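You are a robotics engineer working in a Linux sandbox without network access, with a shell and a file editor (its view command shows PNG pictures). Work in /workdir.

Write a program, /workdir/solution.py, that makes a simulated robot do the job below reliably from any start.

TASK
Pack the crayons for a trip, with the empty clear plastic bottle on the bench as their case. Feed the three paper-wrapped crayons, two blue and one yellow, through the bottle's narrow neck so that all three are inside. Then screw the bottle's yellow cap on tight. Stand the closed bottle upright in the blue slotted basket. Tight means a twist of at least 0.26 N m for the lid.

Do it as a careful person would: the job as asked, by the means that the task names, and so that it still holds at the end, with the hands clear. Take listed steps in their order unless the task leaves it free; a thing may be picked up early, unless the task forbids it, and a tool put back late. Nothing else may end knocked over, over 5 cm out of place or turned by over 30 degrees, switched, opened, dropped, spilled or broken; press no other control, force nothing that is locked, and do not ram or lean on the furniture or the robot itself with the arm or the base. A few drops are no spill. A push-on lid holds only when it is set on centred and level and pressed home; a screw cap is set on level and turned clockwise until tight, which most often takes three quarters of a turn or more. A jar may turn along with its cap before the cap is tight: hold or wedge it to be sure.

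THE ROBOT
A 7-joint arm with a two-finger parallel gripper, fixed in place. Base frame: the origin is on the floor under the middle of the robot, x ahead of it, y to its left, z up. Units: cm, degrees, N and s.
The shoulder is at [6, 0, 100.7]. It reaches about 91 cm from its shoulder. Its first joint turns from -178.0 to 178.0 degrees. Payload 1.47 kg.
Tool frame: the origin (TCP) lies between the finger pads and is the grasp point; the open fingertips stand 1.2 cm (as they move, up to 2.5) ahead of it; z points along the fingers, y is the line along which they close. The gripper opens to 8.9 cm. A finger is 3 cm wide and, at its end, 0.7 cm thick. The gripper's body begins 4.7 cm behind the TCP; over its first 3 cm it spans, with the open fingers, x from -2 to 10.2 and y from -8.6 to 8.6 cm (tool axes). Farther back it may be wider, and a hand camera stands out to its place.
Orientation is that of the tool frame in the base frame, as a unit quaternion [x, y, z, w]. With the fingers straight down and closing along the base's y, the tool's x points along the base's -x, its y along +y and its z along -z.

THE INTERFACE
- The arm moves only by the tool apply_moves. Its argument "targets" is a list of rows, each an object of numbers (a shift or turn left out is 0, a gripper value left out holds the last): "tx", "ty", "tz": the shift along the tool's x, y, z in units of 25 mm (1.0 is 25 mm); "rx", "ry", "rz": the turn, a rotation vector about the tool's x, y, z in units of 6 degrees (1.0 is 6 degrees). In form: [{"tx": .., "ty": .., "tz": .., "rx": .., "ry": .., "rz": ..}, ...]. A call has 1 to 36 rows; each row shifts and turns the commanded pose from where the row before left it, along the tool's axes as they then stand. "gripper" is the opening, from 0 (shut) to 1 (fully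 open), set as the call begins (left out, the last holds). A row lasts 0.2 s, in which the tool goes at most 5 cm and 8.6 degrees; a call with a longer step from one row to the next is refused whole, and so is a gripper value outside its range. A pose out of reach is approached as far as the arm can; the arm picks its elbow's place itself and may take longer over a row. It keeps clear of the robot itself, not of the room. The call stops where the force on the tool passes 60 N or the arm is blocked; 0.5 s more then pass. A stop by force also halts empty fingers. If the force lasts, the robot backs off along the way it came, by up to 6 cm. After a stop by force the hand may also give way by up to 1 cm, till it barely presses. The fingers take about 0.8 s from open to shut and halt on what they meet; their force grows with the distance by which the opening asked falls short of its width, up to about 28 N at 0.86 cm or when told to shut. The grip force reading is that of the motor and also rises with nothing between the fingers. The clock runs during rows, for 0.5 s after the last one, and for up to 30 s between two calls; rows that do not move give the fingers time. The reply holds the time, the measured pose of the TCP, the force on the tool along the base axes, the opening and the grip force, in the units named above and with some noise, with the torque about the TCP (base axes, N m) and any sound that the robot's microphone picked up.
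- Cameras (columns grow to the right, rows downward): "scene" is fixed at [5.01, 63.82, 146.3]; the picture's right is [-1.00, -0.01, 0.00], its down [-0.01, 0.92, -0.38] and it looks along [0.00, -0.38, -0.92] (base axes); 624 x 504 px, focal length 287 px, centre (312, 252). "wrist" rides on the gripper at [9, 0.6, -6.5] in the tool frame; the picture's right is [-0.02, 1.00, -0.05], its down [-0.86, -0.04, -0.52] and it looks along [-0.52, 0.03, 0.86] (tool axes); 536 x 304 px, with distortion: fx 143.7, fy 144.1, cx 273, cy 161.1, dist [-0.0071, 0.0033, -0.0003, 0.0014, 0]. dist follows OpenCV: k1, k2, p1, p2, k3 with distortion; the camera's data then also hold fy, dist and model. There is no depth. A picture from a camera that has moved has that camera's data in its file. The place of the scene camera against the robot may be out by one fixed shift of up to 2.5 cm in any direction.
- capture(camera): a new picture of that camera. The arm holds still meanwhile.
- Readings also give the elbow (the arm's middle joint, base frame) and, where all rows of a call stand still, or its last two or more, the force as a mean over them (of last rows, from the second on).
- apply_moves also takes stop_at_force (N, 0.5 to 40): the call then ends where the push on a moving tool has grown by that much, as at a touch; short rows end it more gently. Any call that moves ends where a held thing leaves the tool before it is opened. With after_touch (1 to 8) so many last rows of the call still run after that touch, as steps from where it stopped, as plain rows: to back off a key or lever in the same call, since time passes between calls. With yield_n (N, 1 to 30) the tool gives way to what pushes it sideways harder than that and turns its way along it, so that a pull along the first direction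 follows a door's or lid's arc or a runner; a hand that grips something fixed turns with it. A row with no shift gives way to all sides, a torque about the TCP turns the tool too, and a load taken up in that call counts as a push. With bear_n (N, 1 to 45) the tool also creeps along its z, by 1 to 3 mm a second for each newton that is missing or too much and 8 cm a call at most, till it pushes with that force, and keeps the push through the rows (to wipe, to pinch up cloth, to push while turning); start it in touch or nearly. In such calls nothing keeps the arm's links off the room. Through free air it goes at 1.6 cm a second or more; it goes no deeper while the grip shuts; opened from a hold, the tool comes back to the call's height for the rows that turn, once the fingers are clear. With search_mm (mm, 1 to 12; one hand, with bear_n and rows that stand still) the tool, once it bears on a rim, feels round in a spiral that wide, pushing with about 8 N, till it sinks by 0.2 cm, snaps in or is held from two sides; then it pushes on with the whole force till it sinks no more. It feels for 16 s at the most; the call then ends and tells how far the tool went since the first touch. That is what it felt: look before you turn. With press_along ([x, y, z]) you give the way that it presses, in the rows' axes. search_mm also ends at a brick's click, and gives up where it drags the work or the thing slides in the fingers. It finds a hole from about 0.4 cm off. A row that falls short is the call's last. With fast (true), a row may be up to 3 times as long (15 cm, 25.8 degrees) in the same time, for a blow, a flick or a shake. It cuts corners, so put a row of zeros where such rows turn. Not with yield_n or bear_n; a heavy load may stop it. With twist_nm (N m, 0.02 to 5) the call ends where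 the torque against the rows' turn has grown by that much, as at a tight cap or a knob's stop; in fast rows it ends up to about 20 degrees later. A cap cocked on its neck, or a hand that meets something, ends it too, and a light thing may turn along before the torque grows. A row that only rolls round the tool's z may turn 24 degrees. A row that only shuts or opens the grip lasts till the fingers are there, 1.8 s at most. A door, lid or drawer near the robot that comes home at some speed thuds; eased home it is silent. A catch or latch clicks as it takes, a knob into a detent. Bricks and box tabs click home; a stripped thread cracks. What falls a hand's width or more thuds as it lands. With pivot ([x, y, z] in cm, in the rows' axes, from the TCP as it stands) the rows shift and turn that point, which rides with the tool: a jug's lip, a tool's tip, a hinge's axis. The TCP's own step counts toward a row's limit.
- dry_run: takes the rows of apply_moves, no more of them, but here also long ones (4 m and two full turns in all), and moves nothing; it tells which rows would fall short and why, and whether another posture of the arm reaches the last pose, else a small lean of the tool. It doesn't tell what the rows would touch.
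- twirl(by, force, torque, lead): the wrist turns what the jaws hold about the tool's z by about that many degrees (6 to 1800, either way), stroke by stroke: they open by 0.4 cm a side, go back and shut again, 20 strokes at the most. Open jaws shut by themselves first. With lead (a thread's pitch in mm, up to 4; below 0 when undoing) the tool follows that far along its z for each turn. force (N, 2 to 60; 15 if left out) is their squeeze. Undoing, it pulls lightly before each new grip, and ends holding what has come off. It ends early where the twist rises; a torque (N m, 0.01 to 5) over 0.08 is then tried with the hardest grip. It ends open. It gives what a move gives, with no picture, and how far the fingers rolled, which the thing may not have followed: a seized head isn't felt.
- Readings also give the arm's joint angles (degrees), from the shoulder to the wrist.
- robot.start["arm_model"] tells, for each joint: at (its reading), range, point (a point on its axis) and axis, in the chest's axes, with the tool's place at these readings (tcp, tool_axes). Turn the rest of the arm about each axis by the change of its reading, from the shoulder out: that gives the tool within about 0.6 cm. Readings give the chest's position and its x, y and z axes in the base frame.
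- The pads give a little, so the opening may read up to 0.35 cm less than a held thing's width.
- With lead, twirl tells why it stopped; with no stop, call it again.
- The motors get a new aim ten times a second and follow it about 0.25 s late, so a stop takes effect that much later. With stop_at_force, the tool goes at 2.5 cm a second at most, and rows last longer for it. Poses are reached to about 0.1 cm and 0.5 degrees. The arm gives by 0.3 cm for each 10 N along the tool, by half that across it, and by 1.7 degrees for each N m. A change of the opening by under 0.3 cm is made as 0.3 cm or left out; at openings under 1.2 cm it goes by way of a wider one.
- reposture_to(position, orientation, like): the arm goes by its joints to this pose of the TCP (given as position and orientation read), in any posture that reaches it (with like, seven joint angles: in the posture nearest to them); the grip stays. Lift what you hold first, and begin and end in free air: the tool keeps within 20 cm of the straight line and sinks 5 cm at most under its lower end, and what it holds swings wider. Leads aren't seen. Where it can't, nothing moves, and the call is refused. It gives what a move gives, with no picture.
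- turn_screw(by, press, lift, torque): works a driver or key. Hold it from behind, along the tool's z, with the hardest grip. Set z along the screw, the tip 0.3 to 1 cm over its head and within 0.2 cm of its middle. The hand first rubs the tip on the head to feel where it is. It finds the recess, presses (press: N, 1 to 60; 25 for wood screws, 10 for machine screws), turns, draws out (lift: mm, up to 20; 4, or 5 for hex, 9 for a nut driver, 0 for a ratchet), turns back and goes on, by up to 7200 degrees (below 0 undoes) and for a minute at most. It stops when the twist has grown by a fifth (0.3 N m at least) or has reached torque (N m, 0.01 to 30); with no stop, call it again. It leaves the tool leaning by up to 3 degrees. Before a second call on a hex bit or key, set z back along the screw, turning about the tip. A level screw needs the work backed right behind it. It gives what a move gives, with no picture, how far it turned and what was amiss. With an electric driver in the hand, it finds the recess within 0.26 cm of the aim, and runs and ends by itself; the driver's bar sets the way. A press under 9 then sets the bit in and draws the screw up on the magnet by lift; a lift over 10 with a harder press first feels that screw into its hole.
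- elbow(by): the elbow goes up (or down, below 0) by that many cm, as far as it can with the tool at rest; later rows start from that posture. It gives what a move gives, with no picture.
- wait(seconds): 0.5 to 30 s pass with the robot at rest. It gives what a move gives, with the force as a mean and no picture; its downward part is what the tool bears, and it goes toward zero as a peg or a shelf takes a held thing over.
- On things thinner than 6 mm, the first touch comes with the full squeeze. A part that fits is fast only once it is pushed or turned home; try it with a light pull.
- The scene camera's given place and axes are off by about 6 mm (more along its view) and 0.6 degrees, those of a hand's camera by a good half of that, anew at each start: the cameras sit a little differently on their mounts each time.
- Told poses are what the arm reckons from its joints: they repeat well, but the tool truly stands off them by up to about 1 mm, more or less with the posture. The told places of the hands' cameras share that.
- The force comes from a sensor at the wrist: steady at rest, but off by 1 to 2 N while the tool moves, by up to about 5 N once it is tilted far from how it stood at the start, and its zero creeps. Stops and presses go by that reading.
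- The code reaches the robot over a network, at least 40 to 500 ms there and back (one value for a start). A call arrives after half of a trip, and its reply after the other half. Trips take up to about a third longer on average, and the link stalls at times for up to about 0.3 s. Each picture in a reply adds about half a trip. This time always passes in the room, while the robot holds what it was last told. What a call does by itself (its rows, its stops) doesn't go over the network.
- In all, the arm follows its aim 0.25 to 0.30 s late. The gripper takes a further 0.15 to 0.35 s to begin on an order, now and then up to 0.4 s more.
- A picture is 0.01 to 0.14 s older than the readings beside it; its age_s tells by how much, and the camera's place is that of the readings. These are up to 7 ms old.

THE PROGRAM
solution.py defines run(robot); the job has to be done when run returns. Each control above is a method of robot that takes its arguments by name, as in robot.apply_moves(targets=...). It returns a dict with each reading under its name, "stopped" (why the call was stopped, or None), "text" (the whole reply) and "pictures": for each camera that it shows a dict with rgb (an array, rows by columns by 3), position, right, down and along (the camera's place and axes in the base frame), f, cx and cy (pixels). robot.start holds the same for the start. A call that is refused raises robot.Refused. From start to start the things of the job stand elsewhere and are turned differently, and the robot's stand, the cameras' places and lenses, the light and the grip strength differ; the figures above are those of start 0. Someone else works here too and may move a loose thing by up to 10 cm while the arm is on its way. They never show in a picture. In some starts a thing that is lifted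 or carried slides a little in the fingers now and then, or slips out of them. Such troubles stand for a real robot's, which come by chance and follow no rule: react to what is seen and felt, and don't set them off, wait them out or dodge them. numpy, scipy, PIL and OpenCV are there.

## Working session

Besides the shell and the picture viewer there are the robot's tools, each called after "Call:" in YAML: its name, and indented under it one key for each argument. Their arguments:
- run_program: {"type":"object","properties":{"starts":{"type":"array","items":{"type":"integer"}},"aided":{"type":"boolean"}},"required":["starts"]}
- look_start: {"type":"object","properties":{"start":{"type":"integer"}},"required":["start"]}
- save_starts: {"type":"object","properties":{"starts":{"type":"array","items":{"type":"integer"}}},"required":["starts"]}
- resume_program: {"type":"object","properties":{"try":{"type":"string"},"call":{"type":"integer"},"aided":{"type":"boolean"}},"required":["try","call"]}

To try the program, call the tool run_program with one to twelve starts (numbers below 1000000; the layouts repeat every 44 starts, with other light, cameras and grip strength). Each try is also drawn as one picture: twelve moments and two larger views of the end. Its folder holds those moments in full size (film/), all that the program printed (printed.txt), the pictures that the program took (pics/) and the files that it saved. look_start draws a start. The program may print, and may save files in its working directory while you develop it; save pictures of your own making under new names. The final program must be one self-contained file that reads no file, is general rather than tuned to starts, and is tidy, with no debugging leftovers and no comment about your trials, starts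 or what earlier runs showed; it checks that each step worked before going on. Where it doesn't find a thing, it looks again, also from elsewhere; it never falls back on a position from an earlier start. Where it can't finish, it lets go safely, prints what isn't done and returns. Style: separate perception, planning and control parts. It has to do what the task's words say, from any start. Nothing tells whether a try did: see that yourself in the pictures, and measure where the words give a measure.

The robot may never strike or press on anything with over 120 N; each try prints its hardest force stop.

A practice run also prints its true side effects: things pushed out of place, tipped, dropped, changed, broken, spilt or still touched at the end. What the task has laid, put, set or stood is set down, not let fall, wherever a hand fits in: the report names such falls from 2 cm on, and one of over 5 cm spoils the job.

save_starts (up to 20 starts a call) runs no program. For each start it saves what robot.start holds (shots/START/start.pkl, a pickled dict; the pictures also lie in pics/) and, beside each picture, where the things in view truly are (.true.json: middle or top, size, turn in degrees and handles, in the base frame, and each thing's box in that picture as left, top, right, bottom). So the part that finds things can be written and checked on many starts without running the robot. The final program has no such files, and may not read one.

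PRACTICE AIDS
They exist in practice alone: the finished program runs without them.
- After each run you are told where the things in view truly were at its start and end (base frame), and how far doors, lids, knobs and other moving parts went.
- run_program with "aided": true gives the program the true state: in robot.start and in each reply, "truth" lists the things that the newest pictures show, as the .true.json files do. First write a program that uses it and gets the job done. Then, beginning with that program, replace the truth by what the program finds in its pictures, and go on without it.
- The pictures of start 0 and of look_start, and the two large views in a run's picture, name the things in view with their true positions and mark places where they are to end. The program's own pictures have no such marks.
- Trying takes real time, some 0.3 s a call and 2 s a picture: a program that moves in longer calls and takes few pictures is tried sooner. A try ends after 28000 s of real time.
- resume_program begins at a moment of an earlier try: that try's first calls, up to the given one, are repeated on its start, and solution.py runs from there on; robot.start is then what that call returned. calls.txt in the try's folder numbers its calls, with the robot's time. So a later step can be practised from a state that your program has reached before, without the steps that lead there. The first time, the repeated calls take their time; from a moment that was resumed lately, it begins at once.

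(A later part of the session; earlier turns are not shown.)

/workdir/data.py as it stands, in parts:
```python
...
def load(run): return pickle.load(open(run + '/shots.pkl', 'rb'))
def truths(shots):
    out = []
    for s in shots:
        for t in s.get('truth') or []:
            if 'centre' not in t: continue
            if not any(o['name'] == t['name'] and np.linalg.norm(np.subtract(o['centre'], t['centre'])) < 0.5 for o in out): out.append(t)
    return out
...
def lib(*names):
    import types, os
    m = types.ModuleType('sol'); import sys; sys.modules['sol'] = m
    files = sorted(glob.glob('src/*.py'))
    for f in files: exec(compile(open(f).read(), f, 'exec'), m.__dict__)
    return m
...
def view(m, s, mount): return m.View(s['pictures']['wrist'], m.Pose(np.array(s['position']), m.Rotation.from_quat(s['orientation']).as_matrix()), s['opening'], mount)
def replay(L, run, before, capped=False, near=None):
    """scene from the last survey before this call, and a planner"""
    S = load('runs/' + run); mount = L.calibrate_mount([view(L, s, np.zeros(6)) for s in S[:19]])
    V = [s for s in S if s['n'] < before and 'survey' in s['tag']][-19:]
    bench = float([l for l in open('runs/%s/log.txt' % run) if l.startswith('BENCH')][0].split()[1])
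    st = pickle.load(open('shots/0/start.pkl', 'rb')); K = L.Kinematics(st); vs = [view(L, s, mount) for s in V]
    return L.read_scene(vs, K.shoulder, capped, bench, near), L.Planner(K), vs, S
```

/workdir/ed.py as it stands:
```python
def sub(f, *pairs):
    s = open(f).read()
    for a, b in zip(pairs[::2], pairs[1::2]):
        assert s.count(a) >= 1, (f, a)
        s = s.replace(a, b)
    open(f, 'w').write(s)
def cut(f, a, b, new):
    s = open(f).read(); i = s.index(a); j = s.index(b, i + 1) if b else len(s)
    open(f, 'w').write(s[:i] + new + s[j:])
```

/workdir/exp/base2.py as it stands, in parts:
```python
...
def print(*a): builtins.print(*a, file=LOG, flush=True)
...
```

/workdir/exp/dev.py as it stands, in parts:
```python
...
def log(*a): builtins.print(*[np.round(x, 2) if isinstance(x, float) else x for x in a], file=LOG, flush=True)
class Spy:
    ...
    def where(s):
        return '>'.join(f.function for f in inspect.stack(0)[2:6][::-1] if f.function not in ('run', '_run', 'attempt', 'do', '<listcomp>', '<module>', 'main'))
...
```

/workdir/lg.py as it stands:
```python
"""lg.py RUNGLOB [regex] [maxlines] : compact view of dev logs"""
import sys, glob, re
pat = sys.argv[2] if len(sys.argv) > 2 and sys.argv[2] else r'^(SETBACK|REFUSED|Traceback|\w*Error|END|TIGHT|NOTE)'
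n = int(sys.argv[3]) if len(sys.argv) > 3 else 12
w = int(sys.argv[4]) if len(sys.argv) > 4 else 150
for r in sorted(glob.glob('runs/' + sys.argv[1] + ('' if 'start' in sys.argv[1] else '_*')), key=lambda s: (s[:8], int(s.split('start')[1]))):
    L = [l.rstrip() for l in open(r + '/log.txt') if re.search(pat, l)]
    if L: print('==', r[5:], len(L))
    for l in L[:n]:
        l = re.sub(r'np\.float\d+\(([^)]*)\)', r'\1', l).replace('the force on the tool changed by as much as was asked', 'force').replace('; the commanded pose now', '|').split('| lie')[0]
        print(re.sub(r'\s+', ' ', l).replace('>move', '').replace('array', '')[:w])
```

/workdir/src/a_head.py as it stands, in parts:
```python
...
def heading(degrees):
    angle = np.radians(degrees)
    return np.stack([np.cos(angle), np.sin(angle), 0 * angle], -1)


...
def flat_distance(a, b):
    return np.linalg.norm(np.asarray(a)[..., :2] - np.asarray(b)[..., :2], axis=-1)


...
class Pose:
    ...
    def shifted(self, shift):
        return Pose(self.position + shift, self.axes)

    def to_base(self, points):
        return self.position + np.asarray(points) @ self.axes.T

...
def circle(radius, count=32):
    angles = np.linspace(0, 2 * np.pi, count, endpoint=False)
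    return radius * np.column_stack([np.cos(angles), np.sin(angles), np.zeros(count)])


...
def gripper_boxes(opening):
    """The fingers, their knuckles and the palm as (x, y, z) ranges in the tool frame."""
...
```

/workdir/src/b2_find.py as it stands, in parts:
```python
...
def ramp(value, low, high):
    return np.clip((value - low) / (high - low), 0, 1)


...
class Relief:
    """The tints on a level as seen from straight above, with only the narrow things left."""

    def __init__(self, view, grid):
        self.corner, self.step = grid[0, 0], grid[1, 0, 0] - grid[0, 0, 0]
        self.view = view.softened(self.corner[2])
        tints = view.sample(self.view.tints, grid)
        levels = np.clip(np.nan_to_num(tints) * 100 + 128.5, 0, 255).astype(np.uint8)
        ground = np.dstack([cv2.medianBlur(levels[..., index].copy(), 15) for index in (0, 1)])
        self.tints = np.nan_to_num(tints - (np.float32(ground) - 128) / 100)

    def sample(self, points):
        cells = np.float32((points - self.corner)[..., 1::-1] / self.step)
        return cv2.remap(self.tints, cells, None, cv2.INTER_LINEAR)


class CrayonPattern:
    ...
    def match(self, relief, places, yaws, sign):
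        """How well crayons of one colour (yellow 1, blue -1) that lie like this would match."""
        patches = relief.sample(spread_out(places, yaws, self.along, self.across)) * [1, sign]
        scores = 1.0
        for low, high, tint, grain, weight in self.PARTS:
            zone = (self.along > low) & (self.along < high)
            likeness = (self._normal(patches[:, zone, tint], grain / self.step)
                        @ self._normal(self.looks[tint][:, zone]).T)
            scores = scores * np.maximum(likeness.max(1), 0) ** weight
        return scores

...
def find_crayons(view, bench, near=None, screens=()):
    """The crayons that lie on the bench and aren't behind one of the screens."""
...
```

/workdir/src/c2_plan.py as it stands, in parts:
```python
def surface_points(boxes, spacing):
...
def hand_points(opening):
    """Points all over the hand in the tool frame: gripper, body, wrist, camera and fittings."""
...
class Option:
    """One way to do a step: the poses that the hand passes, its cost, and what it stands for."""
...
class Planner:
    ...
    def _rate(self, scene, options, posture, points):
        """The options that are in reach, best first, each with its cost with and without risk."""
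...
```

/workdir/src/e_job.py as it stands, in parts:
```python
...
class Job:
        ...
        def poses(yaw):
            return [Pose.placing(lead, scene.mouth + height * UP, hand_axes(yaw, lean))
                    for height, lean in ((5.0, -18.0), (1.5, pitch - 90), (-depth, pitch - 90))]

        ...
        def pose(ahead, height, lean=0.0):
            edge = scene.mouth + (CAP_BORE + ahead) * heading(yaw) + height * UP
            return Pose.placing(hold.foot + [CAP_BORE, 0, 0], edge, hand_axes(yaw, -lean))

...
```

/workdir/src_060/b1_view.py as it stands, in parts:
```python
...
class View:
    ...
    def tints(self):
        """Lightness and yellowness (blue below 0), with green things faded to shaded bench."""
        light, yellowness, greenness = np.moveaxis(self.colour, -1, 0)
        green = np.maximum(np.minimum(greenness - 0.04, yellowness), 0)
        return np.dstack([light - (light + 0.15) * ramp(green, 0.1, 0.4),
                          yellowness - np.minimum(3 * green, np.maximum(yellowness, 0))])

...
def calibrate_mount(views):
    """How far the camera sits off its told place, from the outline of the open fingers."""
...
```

View /workdir/tmp/m.png

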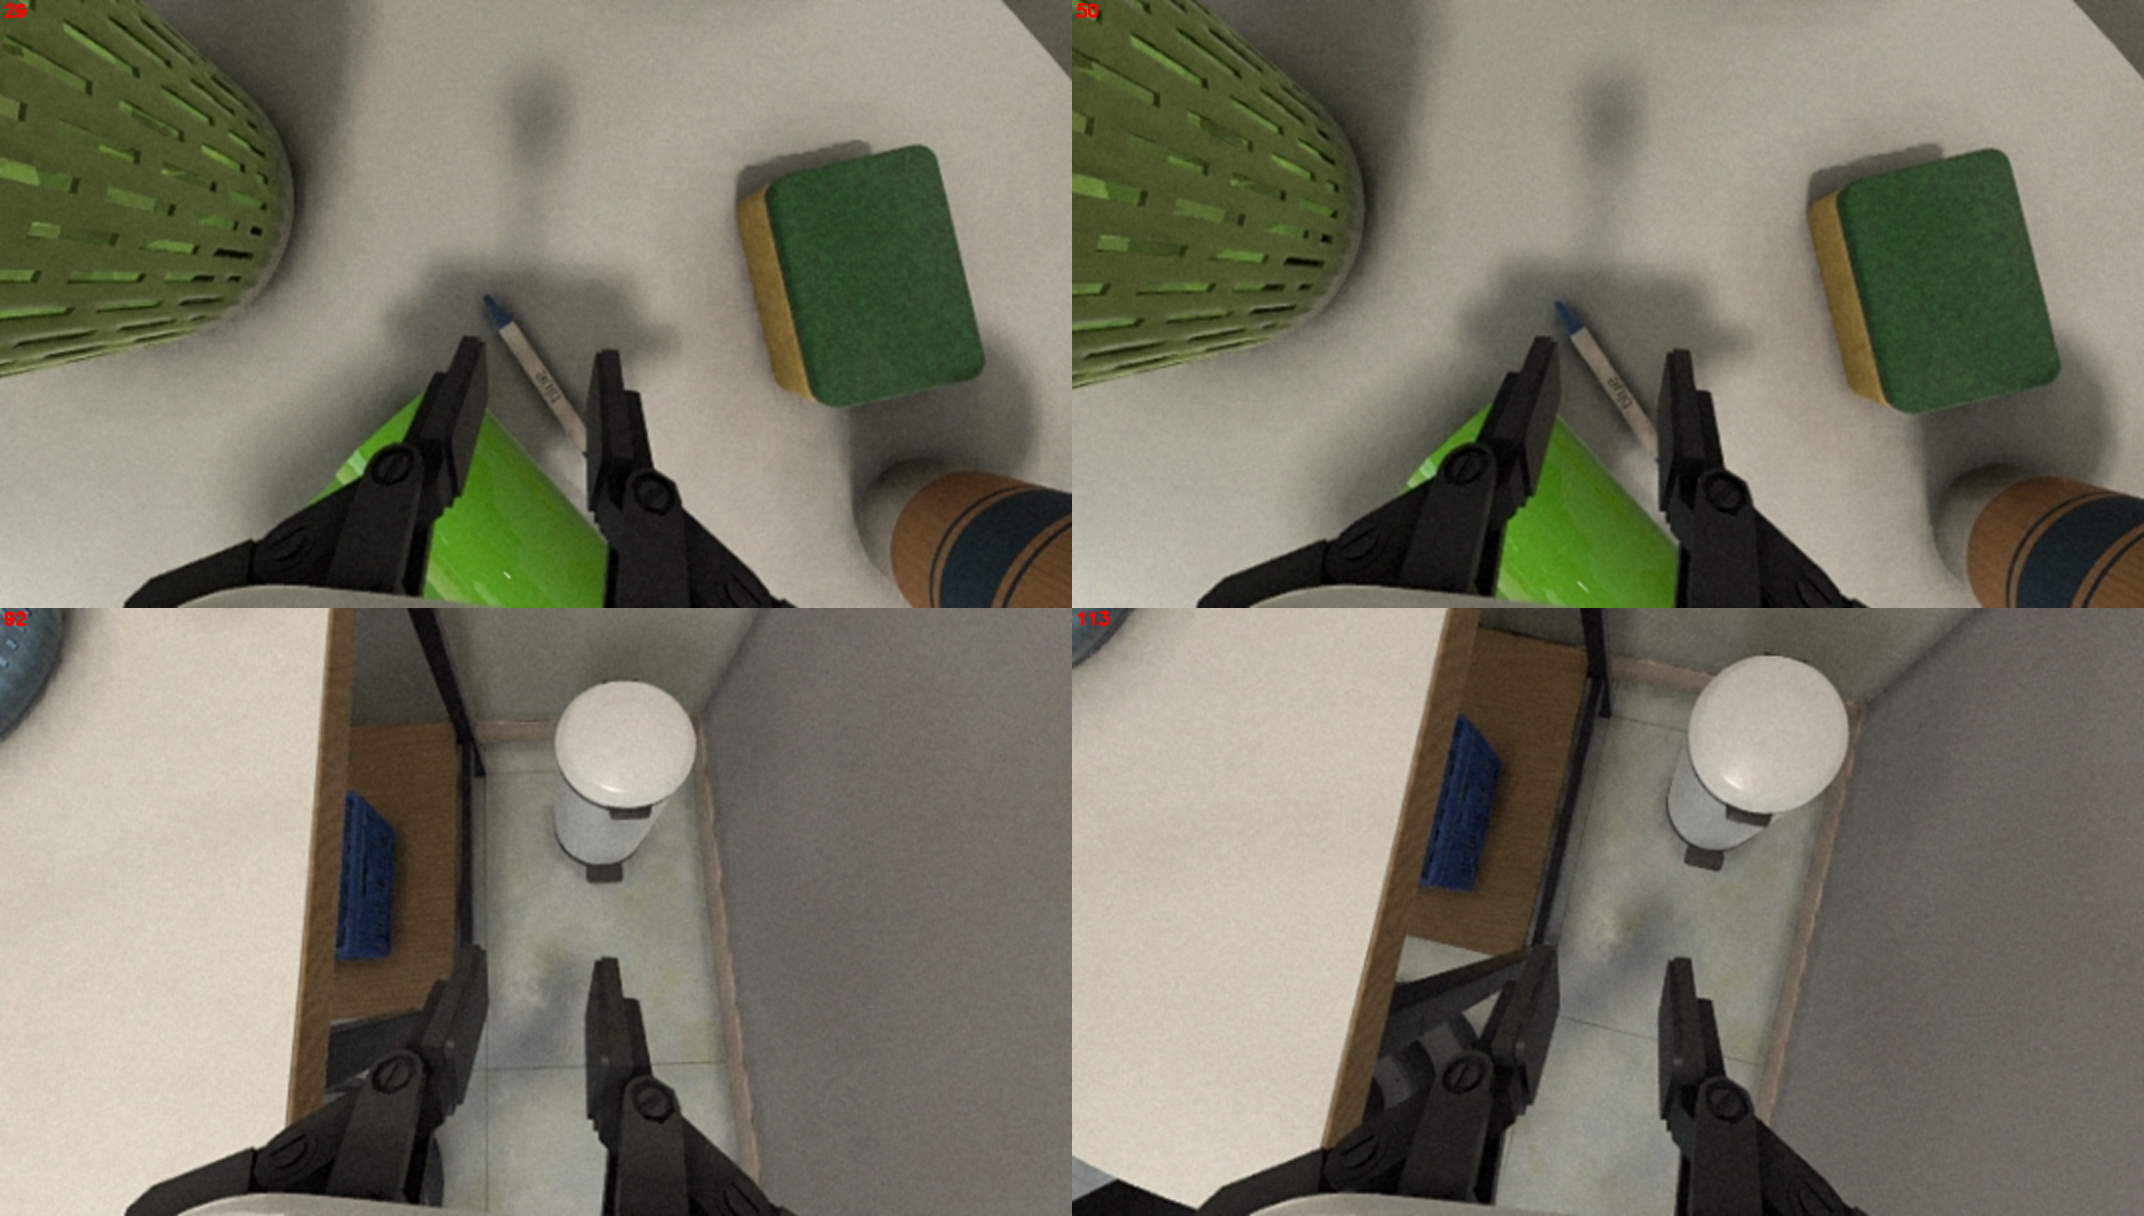

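```bash
cd /workdir && cat > tmp/t49.py <<'E'
import sys; sys.path.insert(0,'.')
from data import *
L=lib()
scene,P,vs,S=replay(L,'067_start1049',85)
for t in truths(S[:19]):
    if np.linalg.norm(np.subtract(t['centre'][:2],[36.7,76.1]))<22: print({k:v for k,v in t.items() if k in('name','centre','size','yaw','tilt')})
cr=[c for c in scene.crayons if L.flat_distance(c.place,[36.7,76.1])<2][0]
opts=[L.Option([p.shifted(4*L.UP),p],g.cost,g) for g in L.CRAYON_GRASPS for p in [g.pose(cr,scene.bench)]]
pts=L.hand_points(3.6)
R=[t for t in truths(S[:19]) if 'roll' in t['name'] or 'bag' in t['name']][0]
fine=L.surface_points(L.gripper_boxes(3.0),0.3)
def gap(p):
    o=p.to_base(fine)-R['centre']; w=L.heading(R['yaw']); 
    a=o@w; rad=np.linalg.norm(o-a[:,None]*w,axis=1)-min(R['size'])/2; al=np.abs(a)-max(R['size'])/2
    return np.where((rad>0)&(al>0),np.hypot(rad,al),np.maximum(rad,al)).min()
for row in P._rate(L.replace(scene,crayons=[]),opts,np.zeros(7),pts)[:14]:
    print(round(row[0],1),round(row[1],1),row[2].label,row[3][1].round(),'roll gap',gap(row[2].poses[1]).round(2))
E
python3 tmp/t49.py
```

```text
{'name': 'crayon', 'centre': [36.7, 76.1, 75.4], 'size': [9.2, 0.8, 0.8], 'yaw': 133.0, 'tilt': 0}
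{'name': 'paper ball', 'centre': [40.9, 57.7, 77.2], 'size': [5.4, 5.0, 4.4], 'yaw': 12.0, 'tilt': 0}
{'name': "green basket's bag", 'centre': [16.7, 81.7, 88.9]}
{'name': "green basket's bag drawstring", 'centre': [16.7, 82.6, 89.2]}
{'name': 'waste basket', 'centre': [16.8, 81.7, 85.6], 'size': [20.7, 20.7, 21.0], 'yaw': 51.0, 'tilt': 0}
{'name': 'orange peel', 'centre': [16.8, 81.6, 83.1], 'size': [5.9, 3.5, 1.4], 'yaw': 122.0, 'tilt': 3}
{'name': 'wad of stained kitchen paper', 'centre': [16.9, 81.8, 79.0], 'size': [9.0, 9.0, 7.0], 'yaw': 136.0, 'tilt': 1}
{'name': 'outer folded bag strip', 'centre': [34.1, 68.0, 76.2]}
{'name': 'bin bag roll', 'centre': [35.3, 69.6, 76.9], 'size': [12.2, 3.6, 3.6], 'yaw': -39.0, 'tilt': 3}
{'name': 'inner folded bag strip', 'centre': [35.3, 69.5, 76.7]}
{'name': 'orange peel', 'centre': [52.3, 62.3, 75.7], 'size': [6.3, 3.6, 1.4], 'yaw': 31.0, 'tilt': 0}
{'name': 'paper cup', 'centre': [55.6, 71.9, 80.4], 'size': [9.1, 8.8, 10.7], 'yaw': 72.0, 'tilt': 0}Traceback (most recent call last):
  File "/workdir/tmp/t49.py", line 17, in <module>
    print(round(row[0],1),round(row[1],1),row[2].label,row[3][1].round(),'roll gap',gap(row[2].poses[1]).round(2))
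                                                                                    ~~~^^^^^^^^^^^^^^^^^
  File "/workdir/tmp/t49.py", line 13, in gap
    o=p.to_base(fine)-R['centre']; w=L.heading(R['yaw']);
                                               ~^^^^^^^
KeyError: 'yaw'
```

```bash
cd /workdir && sed -i "s/if 'roll' in t\['name'\] or 'bag' in t\['name'\]/if t['name']=='bin bag roll'/; s/<22: print/<0: print/" tmp/t49.py && python3 tmp/t49.py
```

```text
25.0 10.2 CrayonGrasp(flip=0, pitch=35.0, offset=0.0, skew=-40) [ 62.  70.   8.  51.  19.  30. -45.] roll gap 0.22
25.6 14.8 CrayonGrasp(flip=0, pitch=25.0, offset=0.0, skew=-60) [67. 83.  1. 23.  2. 49. -7.] roll gap 1.67
26.4 12.7 CrayonGrasp(flip=0, pitch=25.0, offset=2.0, skew=-60) [66. 74.  1. 39.  3. 42. -9.] roll gap 1.35
26.6 9.2 CrayonGrasp(flip=0, pitch=35.0, offset=2.0, skew=-40) [ 60.  68.   9.  55.  21.  29. -48.] roll gap 0.11
28.1 4.2 CrayonGrasp(flip=0, pitch=35.0, offset=2.0, skew=-20) [ 58.  84.  11.  23.  22.  55. -66.] roll gap -0.01
29.3 11.2 CrayonGrasp(flip=0, pitch=35.0, offset=-2.0, skew=-40) [ 64.  73.   7.  45.  18.  32. -42.] roll gap 0.71
31.0 13.8 CrayonGrasp(flip=0, pitch=35.0, offset=2.0, skew=-60) [ 64.  65.   3.  63.   6.  18. -14.] roll gap 0.68
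32.6 14.5 CrayonGrasp(flip=0, pitch=35.0, offset=-2.0, skew=-60) [68. 70.  2. 54.  4. 22. -8.] roll gap 1.47
32.7 14.2 CrayonGrasp(flip=0, pitch=35.0, offset=0.0, skew=-60) [ 66.  67.   2.  59.   5.  20. -11.] roll gap 0.95
35.5 13.7 CrayonGrasp(flip=0, pitch=45.0, offset=0.0, skew=-40) [ 56.  67.  18.  63.  32.  15. -64.] roll gap -0.36
36.7 10.1 CrayonGrasp(flip=0, pitch=45.0, offset=-2.0, skew=-20) [ 58.  80.  12.  34.  36.  44. -77.] roll gap -0.36
37.1 17.4 CrayonGrasp(flip=0, pitch=55.0, offset=0.0, skew=-60) [ 59.  67.  12.  76.  -5. -16.  -9.] roll gap -0.48
38.5 18.5 CrayonGrasp(flip=0, pitch=55.0, offset=-2.0, skew=-40) [ 48.  71.  36.  65.  40.   4. -85.] roll gap -0.56
39.0 17.5 CrayonGrasp(flip=0, pitch=55.0, offset=0.0, skew=-40) [ 46.  70.  37.  68.  43.   4. -89.] roll gap -0.97
```

```bash
cd /workdir && python3 - <<'E'
from ed import *
sub('src/b2_find.py',
'''    """The tints on a level as seen from straight above, with only the narrow things left."""
''','''    """The tints of narrow things on a level, seen from above, and where the hand hides it."""
''',
'''        self.tints = np.nan_to_num(tints - (np.float32(ground) - 128) / 100)
''','''        self.layers = np.nan_to_num(np.dstack([tints - (np.float32(ground) - 128) / 100,
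                                               view.sample(np.float32(view.hand), grid)]))
''',
'return cv2.remap(self.tints, cells, None, cv2.INTER_LINEAR)','return cv2.remap(self.layers, cells, None, cv2.INTER_LINEAR)',
'self.along, self.across)) * [1, sign]','self.along, self.across)) * [1, sign, 1]',
'''            scores = scores * np.maximum(likeness.max(1), 0) ** weight
''','''            hidden = ramp(patches[:, zone, 2].mean(1), 0.2, 0.6)
            scores = scores * np.maximum(likeness.max(1), 0.45 * hidden) ** weight
''')
E
cat > tmp/t49b.py <<'E'
import sys; sys.path.insert(0,'.')
from data import *
L=lib()
import re
for run in ['067_start1049']+[r[5:] for r in sorted(glob.glob('runs/060_*')+glob.glob('runs/067_*')+glob.glob('runs/059_*')) if '1049' not in r and not r.endswith('.png')]:
    try: S=load('runs/'+run)
    except Exception as e: continue
    mount=L.calibrate_mount([view(L,s,np.zeros(6)) for s in S[:19]])
    bs=[l for l in open('runs/%s/log.txt' % run) if l.startswith('BENCH')]
    if not bs: continue
    bench=float(bs[0].split()[1]); out=[]
    for s in [s for s in S if s['tag'].endswith('pick_crayon>look')][:6]:
        v=view(L,s,mount); T=[t for t in s['truth'] if t['name']=='crayon' and t['tilt']<10 and L.flat_distance(t['centre'],s['position'])<9]
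        F=L.find_crayons(v,bench,np.array(s['position']))
        if not T: out.append('none:%s'%[round(float(f.score),2) for f in F]); continue
        t=min(T,key=lambda t:L.flat_distance(t['centre'],s['position']))
        G=[f for f in F if L.flat_distance(f.place,t['centre'])<2.2]
        out.append('%.2f e%.2f y%.0f n%d'%(G[0].score,L.flat_distance(G[0].place,t['centre']),(G[0].yaw-t['yaw']+90)%180-90,len(F)) if G else 'MISS')
    print(run[-4:],' | '.join(out))
E
python3 tmp/t49b.py
```

```text
Traceback (most recent call last):
  File "/workdir/tmp/t49b.py", line 14, in <module>
    F=L.find_crayons(v,bench,np.array(s['position']))
  File "src/b2_find.py", line 131, in find_crayons
    tint = cv2.GaussianBlur(np.nan_to_num(sign * relief.tints[..., 1]), (0, 0), 1.2)
                                                 ^^^^^^^^^^^^
AttributeError: 'Relief' object has no attribute 'tints'
```

```bash
cd /workdir && cat > tmp/t50.py <<'E'
import sys; sys.path.insert(0,'.')
from data import *
L=lib()
ims=[]
for run in sys.argv[1:]:
    scene,P,vs,S=replay(L,run,45)
    C=scene.clutter; f=C.distances<0
    h=np.where(f.any(2),f.shape[2]-f[:,:,::-1].argmax(2),0)*1.25
    im=cv2.applyColorMap(np.uint8(h*10),cv2.COLORMAP_JET); im[h==0]=40
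    im[f[:,:,0]]=im[f[:,:,0]]//2+np.uint8([127,127,127])
    for p in scene.bare:
        i,j=np.round((p[:2]-C.corner[:2])/1.25).astype(int)
        if h[i,j]==0: im[i,j]=(90,90,90)
    im=cv2.resize(im,None,fx=4,fy=4,interpolation=cv2.INTER_NEAREST)
    def px(p): return tuple(int(x) for x in ((np.array(p[:2])-C.corner[:2])/1.25*4+2)[::-1])
    cv2.circle(im,px(P.kinematics.shoulder),int(32/1.25*4),(255,255,255),1)
    for t in truths(S[:19]):
        if 'size' in t and t['size'][2]>3 and t['centre'][2]>75: cv2.circle(im,px(t['centre']),int(t['size'][0]/2/1.25*4),(0,0,0),1)
    ims.append(im)
cv2.imwrite('tmp/m.png',np.vstack([np.hstack(ims[i:i+3]) for i in range(0,len(ims),3)]))
E
python3 tmp/t50.py 067_start1050 067_start1049 067_start1041 067_start1043 067_start1045 060_start1030
```

```text
Traceback (most recent call last):
  File "/workdir/tmp/t50.py", line 6, in <module>
    scene,P,vs,S=replay(L,run,45)
                 ~~~~~~^^^^^^^^^^
  File "/workdir/data.py", line 39, in replay
    return L.read_scene(vs, K.shoulder, capped, bench, near), L.Planner(K), vs, S
           ~~~~~~~~~~~~^^^^^^^^^^^^^^^^^^^^^^^^^^^^^^^^^^^^^
  File "src/b3_map.py", line 121, in read_scene
    scene.crayons = merge(seen for view in close
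                    ~~~~~^^^^^^^^^^^^^^^^^^^^^^^
  File "src/b2_find.py", line 324, in merge
    for seen in sorted(sightings, key=lambda seen: -seen.score):
                ~~~~~~^^^^^^^^^^^^^^^^^^^^^^^^^^^^^^^^^^^^^^^^^
  File "src/b3_map.py", line 122, in <genexpr>
    for seen in find_crayons(view, bench, screens=scene.vessels))[:6]
                ~~~~~~~~~~~~^^^^^^^^^^^^^^^^^^^^^^^^^^^^^^^^^^^^
  File "src/b2_find.py", line 131, in find_crayons
    tint = cv2.GaussianBlur(np.nan_to_num(sign * relief.tints[..., 1]), (0, 0), 1.2)
                                                 ^^^^^^^^^^^^
AttributeError: 'Relief' object has no attribute 'tints'
```

View /workdir/tmp/m.png

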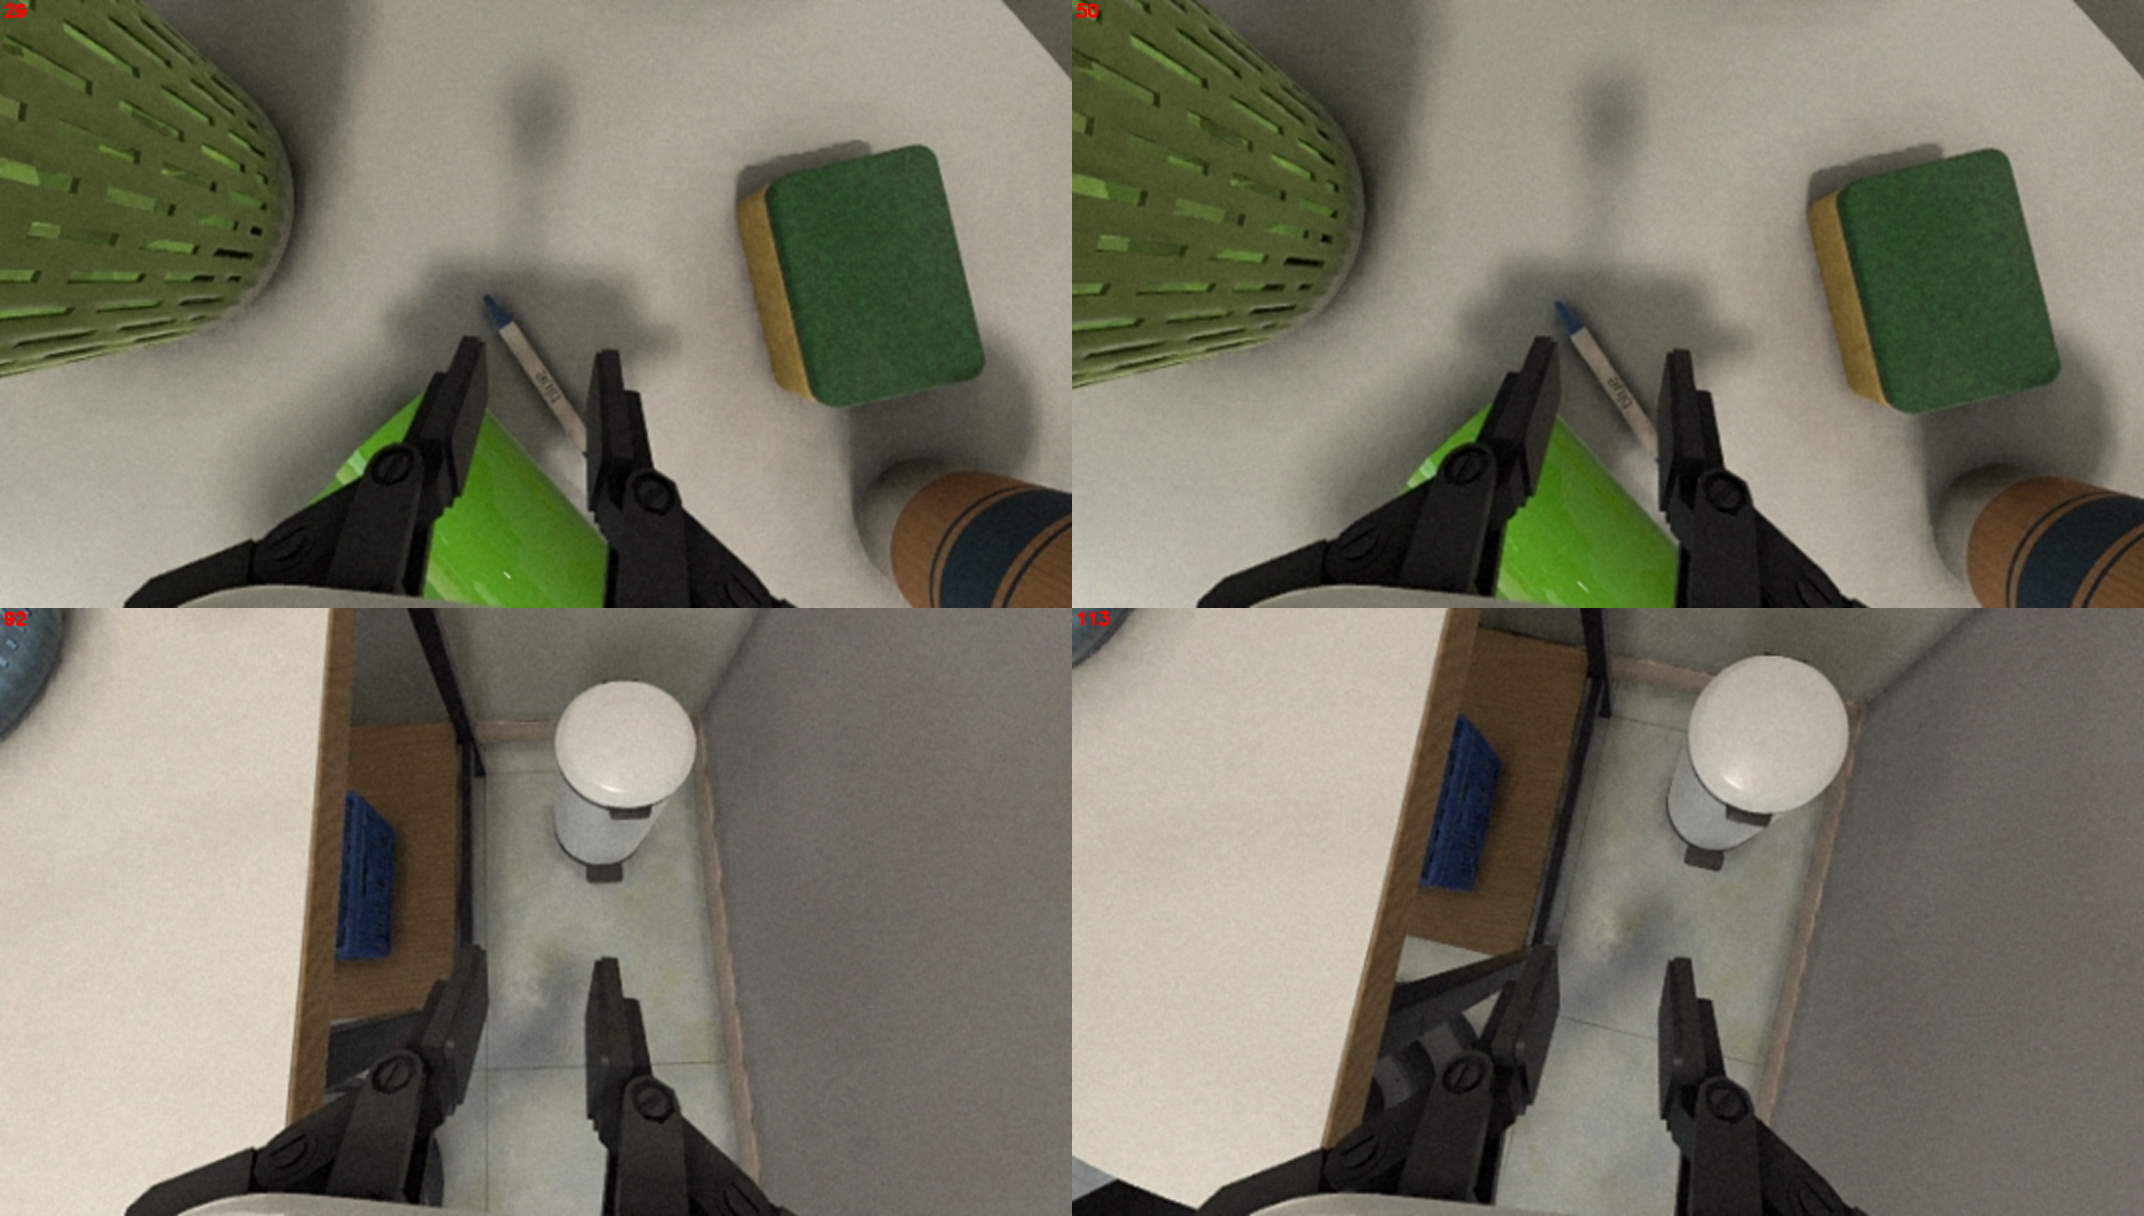

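```bash
cd /workdir && python3 - <<'E'
from ed import *
sub('src/b2_find.py','np.nan_to_num(sign * relief.tints[..., 1])','sign * relief.layers[..., 1]')
E
python3 tmp/t49b.py; python3 tmp/t50.py 067_start1050 067_start1049 067_start1041 067_start1043 067_start1045 060_start1030
```

```text
1049 0.95 e0.06 y-0 n2 | 0.83 e0.03 y0 n1 | 0.66 e0.27 y0 n1 | 0.67 e0.24 y-0 n1 | 0.65 e0.25 y0 n1 | none:[0.6, 0.58, 0.58, 0.57, 0.56, 0.56, 0.56]
1017 0.95 e0.09 y-1 n1 | 0.92 e0.14 y0 n3 | 0.95 e0.17 y0 n1
1020 0.93 e0.07 y0 n1 | 0.94 e0.04 y0 n2 | 0.92 e0.08 y0 n3 | 0.94 e0.10 y-1 n2
1021 none:[0.91] | 0.94 e0.06 y0 n6 | none:[0.9, 0.74, 0.58, 0.56] | 0.93 e0.06 y-1 n3
1022 0.94 e0.10 y0 n1 | 0.92 e0.10 y0 n3 | none:[0.95] | 0.92 e0.07 y1 n1
1023 0.94 e0.14 y-1 n1 | 0.95 e0.07 y0 n3 | 0.96 e0.12 y0 n1
1025 0.96 e0.05 y1 n4 | 0.95 e0.18 y0 n2 | 0.93 e0.07 y0 n1
1026 0.95 e0.17 y0 n2 | 0.94 e0.17 y0 n1 | 0.92 e0.08 y-1 n2 | 0.95 e0.03 y-0 n4 | 0.94 e0.09 y-1 n5
1042 0.95 e0.06 y0 n2 | 0.93 e0.08 y-1 n1 | none:[0.6] | 0.95 e0.03 y0 n2 | 0.92 e0.22 y-0 n3 | none:[0.91]
1027 0.61 e1.07 y-3 n3 | 0.96 e0.04 y0 n1 | 0.95 e0.08 y0 n1 | none:[0.92] | 0.94 e0.05 y0 n1 | none:[0.94]
1028 0.96 e0.04 y0 n2 | 0.91 e0.20 y-1 n2 | 0.94 e0.11 y-0 n1 | none:[0.93, 0.62, 0.56] | none:[0.94, 0.65]
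1029 0.88 e0.21 y0 n1 | 0.78 e0.14 y1 n2 | 0.92 e0.09 y-0 n1 | 0.62 e0.12 y-4 n1 | 0.95 e0.10 y0 n1
1030 0.95 e0.23 y0 n2 | none:[0.56] | 0.98 e0.10 y-0 n1 | none:[0.94, 0.62, 0.6, 0.59]
1031 0.92 e0.08 y0 n6 | 0.95 e0.08 y-0 n3 | 0.92 e0.03 y1 n3
1032 0.90 e0.05 y0 n3 | 0.91 e0.13 y0 n2 | none:[0.93] | none:[0.95]
1033 0.96 e0.10 y0 n1 | 0.95 e0.14 y0 n2 | 0.92 e0.05 y0 n1
1034 0.92 e0.10 y0 n1 | 0.94 e0.15 y0 n2 | 0.95 e0.16 y0 n3 | 0.95 e0.14 y-0 n2 | none:[0.93]
1035 0.96 e0.14 y-0 n2 | 0.97 e0.19 y0 n1 | 0.97 e0.07 y0 n3
1036 0.94 e0.17 y0 n1 | 0.95 e0.11 y0 n1 | 0.96 e0.04 y0 n3 | none:[0.95]
1037 none:[0.96, 0.71, 0.57, 0.57, 0.57] | 0.94 e0.05 y-0 n2 | none:[0.94, 0.6, 0.59] | 0.96 e0.06 y-0 n5
1038 0.94 e0.15 y0 n1 | 0.92 e0.06 y-0 n1 | 0.92 e0.10 y0 n1
1041 0.94 e0.02 y0 n4 | 0.95 e0.07 y-0 n5 | 0.91 e0.08 y0 n1 | none:[0.91] | 0.92 e0.07 y-0 n2 | 0.93 e0.09 y0 n3
1043 0.96 e0.10 y0 n5 | 0.95 e0.02 y-0 n1 | 0.97 e0.06 y-0 n5
1044 0.93 e0.27 y0 n1 | 0.94 e0.11 y0 n3 | 0.96 e0.05 y-0 n1
1045 0.93 e0.18 y0 n2 | 0.93 e0.11 y0 n1 | 0.89 e0.18 y-0 n3
1046 0.95 e0.05 y-0 n1 | 0.71 e1.26 y2 n1 | 0.93 e0.13 y-0 n1 | 0.92 e0.10 y-0 n1 | none:[0.88]
1047 0.91 e0.07 y0 n3 | 0.92 e0.11 y0 n2 | 0.88 e0.05 y-0 n1 | 0.94 e0.17 y0 n2
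1050 0.94 e0.13 y0 n2 | 0.96 e0.03 y-0 n1 | 0.94 e0.15 y0 n1
```

View /workdir/tmp/m.png

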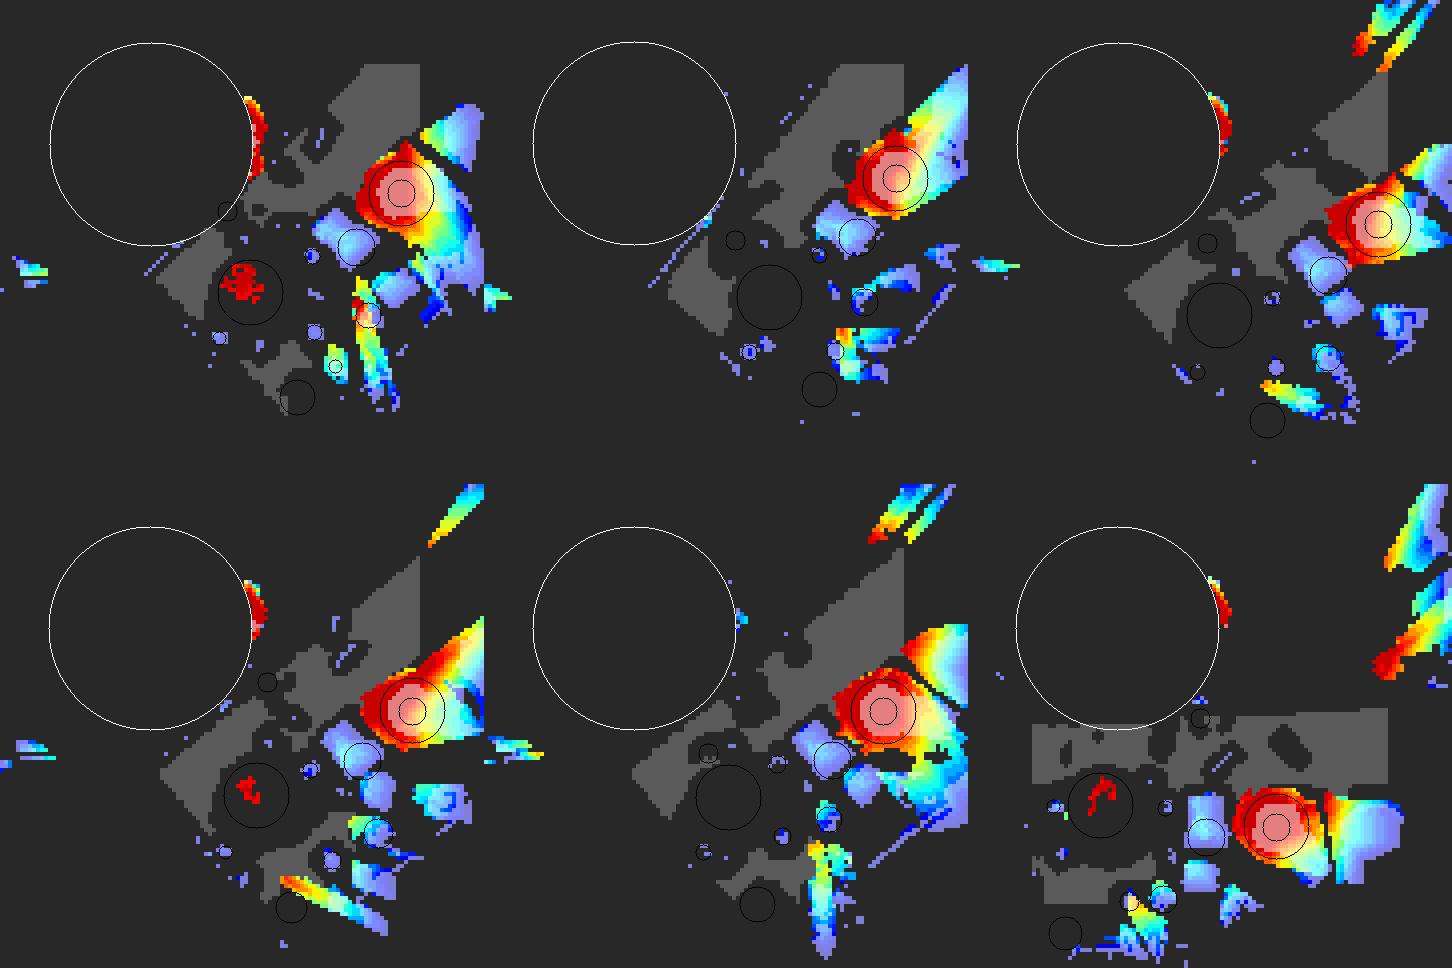

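```bash
cd /workdir && python3 - <<'E'
import json, glob, numpy as np
m=[]
for f in glob.glob('shots/*/pics/*scene*.true.json'):
    T=json.load(open(f)); T=T if isinstance(T,list) else T.get('things',T)
    for t in T:
        if 'size' in t and 'centre' in t and t['name'] not in('crayon','lid','water bottle') and t['centre'][2]>75:
            m.append((round(float(np.hypot(t['centre'][0]-6,t['centre'][1])-max(t['size'][:2])/2),1),t['name']))
print(sorted(m)[:12])
E
python3 lg.py 067_start1041 'REFUSED|SETBACK|PLAN|reposture|q\[' 40 200 | tail -32 | head -24; cat exp/refuse.py
```

```text
[(44.9, 'waste basket'), (45.9, 'waste basket'), (46.2, 'waste basket'), (46.9, 'waste basket'), (47.2, 'waste basket'), (47.2, 'waste basket'), (47.3, 'waste basket'), (48.1, 'waste basket'), (48.5, 'waste basket'), (50.2, 'waste basket'), (51.2, 'waste basket'), (51.3, 'waste basket')]
 55 83.0 go_to><genexpr>>swing_to>swing [ 35.27 30.56 108.71] F [-0.3 -0.4 0.2] Mz -0.02 op 0.8 q[ 36 -13 0 113 18 78 92]
PLAN a crayon CrayonGrasp(flip=1, pitch=35.0, offset=2.0, skew=0) 0.45
 66 101.7 go_to><genexpr>>swing_to>swing [ 21.32 43.13 108.72] F [-0.2 0. 0.5] Mz 0.01 op 3.58 q[ 82 20 -1 71 -20 115 140]
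PLAN the bottle 0.13
 75 124.0 go_to><genexpr>>swing_to>swing [ 26.3 38.67 110.29] F [-0.2 -0.3 0.3] Mz 0.02 op 0.8 q[ 69 7 -2 84 -8 105 129]
 76 125.2 go_to><genexpr>>swing_to>swing [ 31.28 34.4 111.88] F [ 0.1 -0.5 0.3] Mz -0.01 op 0.8 q[ 61 -4 -9 95 3 94 119]
 77 126.6 go_to><genexpr>>swing_to>swing [ 36.21 30.05 109.16] F [-0.6 -0.4 0.1] Mz -0.02 op 0.8 q[ 36 -16 0 116 17 73 107]
PLAN a crayon CrayonGrasp(flip=0, pitch=25.0, offset=2.0, skew=20) 7.3
 87 144.0 go_to><genexpr>>swing_to>swing [ 15.36 68.32 108.67] F [-0.1 -0.7 0.1] Mz 0.0 op 3.58 q[ 75 24 6 73 3 57 -14]
PLAN the bottle 0.16
SETBACK the crayon slipped | None
PLAN a crayon CrayonGrasp(flip=0, pitch=55.0, offset=2.0, skew=0) 1.93
139 215.2 go_to><genexpr>>swing_to>swing [ 73.62 11.33 114.56] F [ 0.1 -0.3 0.5] Mz 0.04 op 3.55 q[ 11 10 0 97 -22 25 12]
140 217.5 go_to><genexpr>>swing_to>swing [ 65.04 36.09 119.54] F [-0.4 0. 0.3] Mz -0.01 op 3.55 q[ 22 8 5 100 -57 7 44]
141 219.1 go_to><genexpr>>swing_to>swing [ 41.58 54.87 117.44] F [-0.3 0.1 -0.1] Mz -0.01 op 3.55 q[ 35 5 11 104 -88 -11 74]
142 221.4 go_to><genexpr>>swing_to>swing [ 16.29 55.8 108.5 ] F [-0.4 -0.3 -0.2] Mz -0.04 op 3.55 q[ 48 4 16 106 -127 -29 111]
PLAN the bottle 0.28
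SETBACK the crayon slipped | None
PLAN a crayon CrayonGrasp(flip=0, pitch=55.0, offset=2.0, skew=0) 1.83
194 297.4 go_to><genexpr>>swing_to>swing [ 74.41 3.54 114.91] F [-0.7 0. -0.1] Mz 0.02 op 3.65 q[ 4 9 0 97 -39 26 43]
195 298.9 go_to><genexpr>>swing_to>swing [ 66.19 33.15 119.06] F [-0.4 0.6 0.2] Mz -0.05 op 3.65 q[ 20 7 5 100 -69 8 67]
196 300.3 go_to><genexpr>>swing_to>swing [ 41.64 54.1 116.52] F [-0.9 -0.1 -0.5] Mz -0.07 op 3.65 q[ 32 4 13 106 -90 -9 82]
197 302.8 go_to><genexpr>>swing_to>swing [ 14.38 55.89 108.5 ] F [-0.3 -0.3 0.1] Mz -0.03 op 3.65 q[ 46 2 20 107 -129 -27 115]
PLAN the bottle 0.29

def _run(robot):
    job = Job(robot); arm = job.arm; K = job.kinematics
    class C:
        def distance(s, p): return np.full(len(p), 50.0)
    job.scene = Scene(75.86, None, basket_at([59.3, 31.7], 75.86), np.array([36.7, 28.0, 95.82]), None, [], C())
    pose = arm.pose; way = pose.to_tool(pose.position + heading(bearing(pose.axes[:, 0]))); c = np.array([0, 0, 3.9])
    job.hold = Hold('crayon', True, arm.opening, pose.axes, c, np.array([c - 4.6 * way, c + 4.6 * way]), 'blue')
    swing = arm.swing
    def sw(pose, q):
        q0 = arm.posture; P = K.forward(np.linspace(q0, q, 21))[0]; line = np.linspace(P[0], P[-1], 21)
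        ok = swing(pose, q); log('NOTE', ok, pose.position, q.round(), 'sink', min(P[0, 2], P[-1, 2]) - P[:, 2].min(), 'stray', np.linalg.norm(P - line, axis=1).max(), arm.posture.round() if ok else ''); return ok
    arm.swing = sw
    with suppress(Setback): job.feed_crayon()
```

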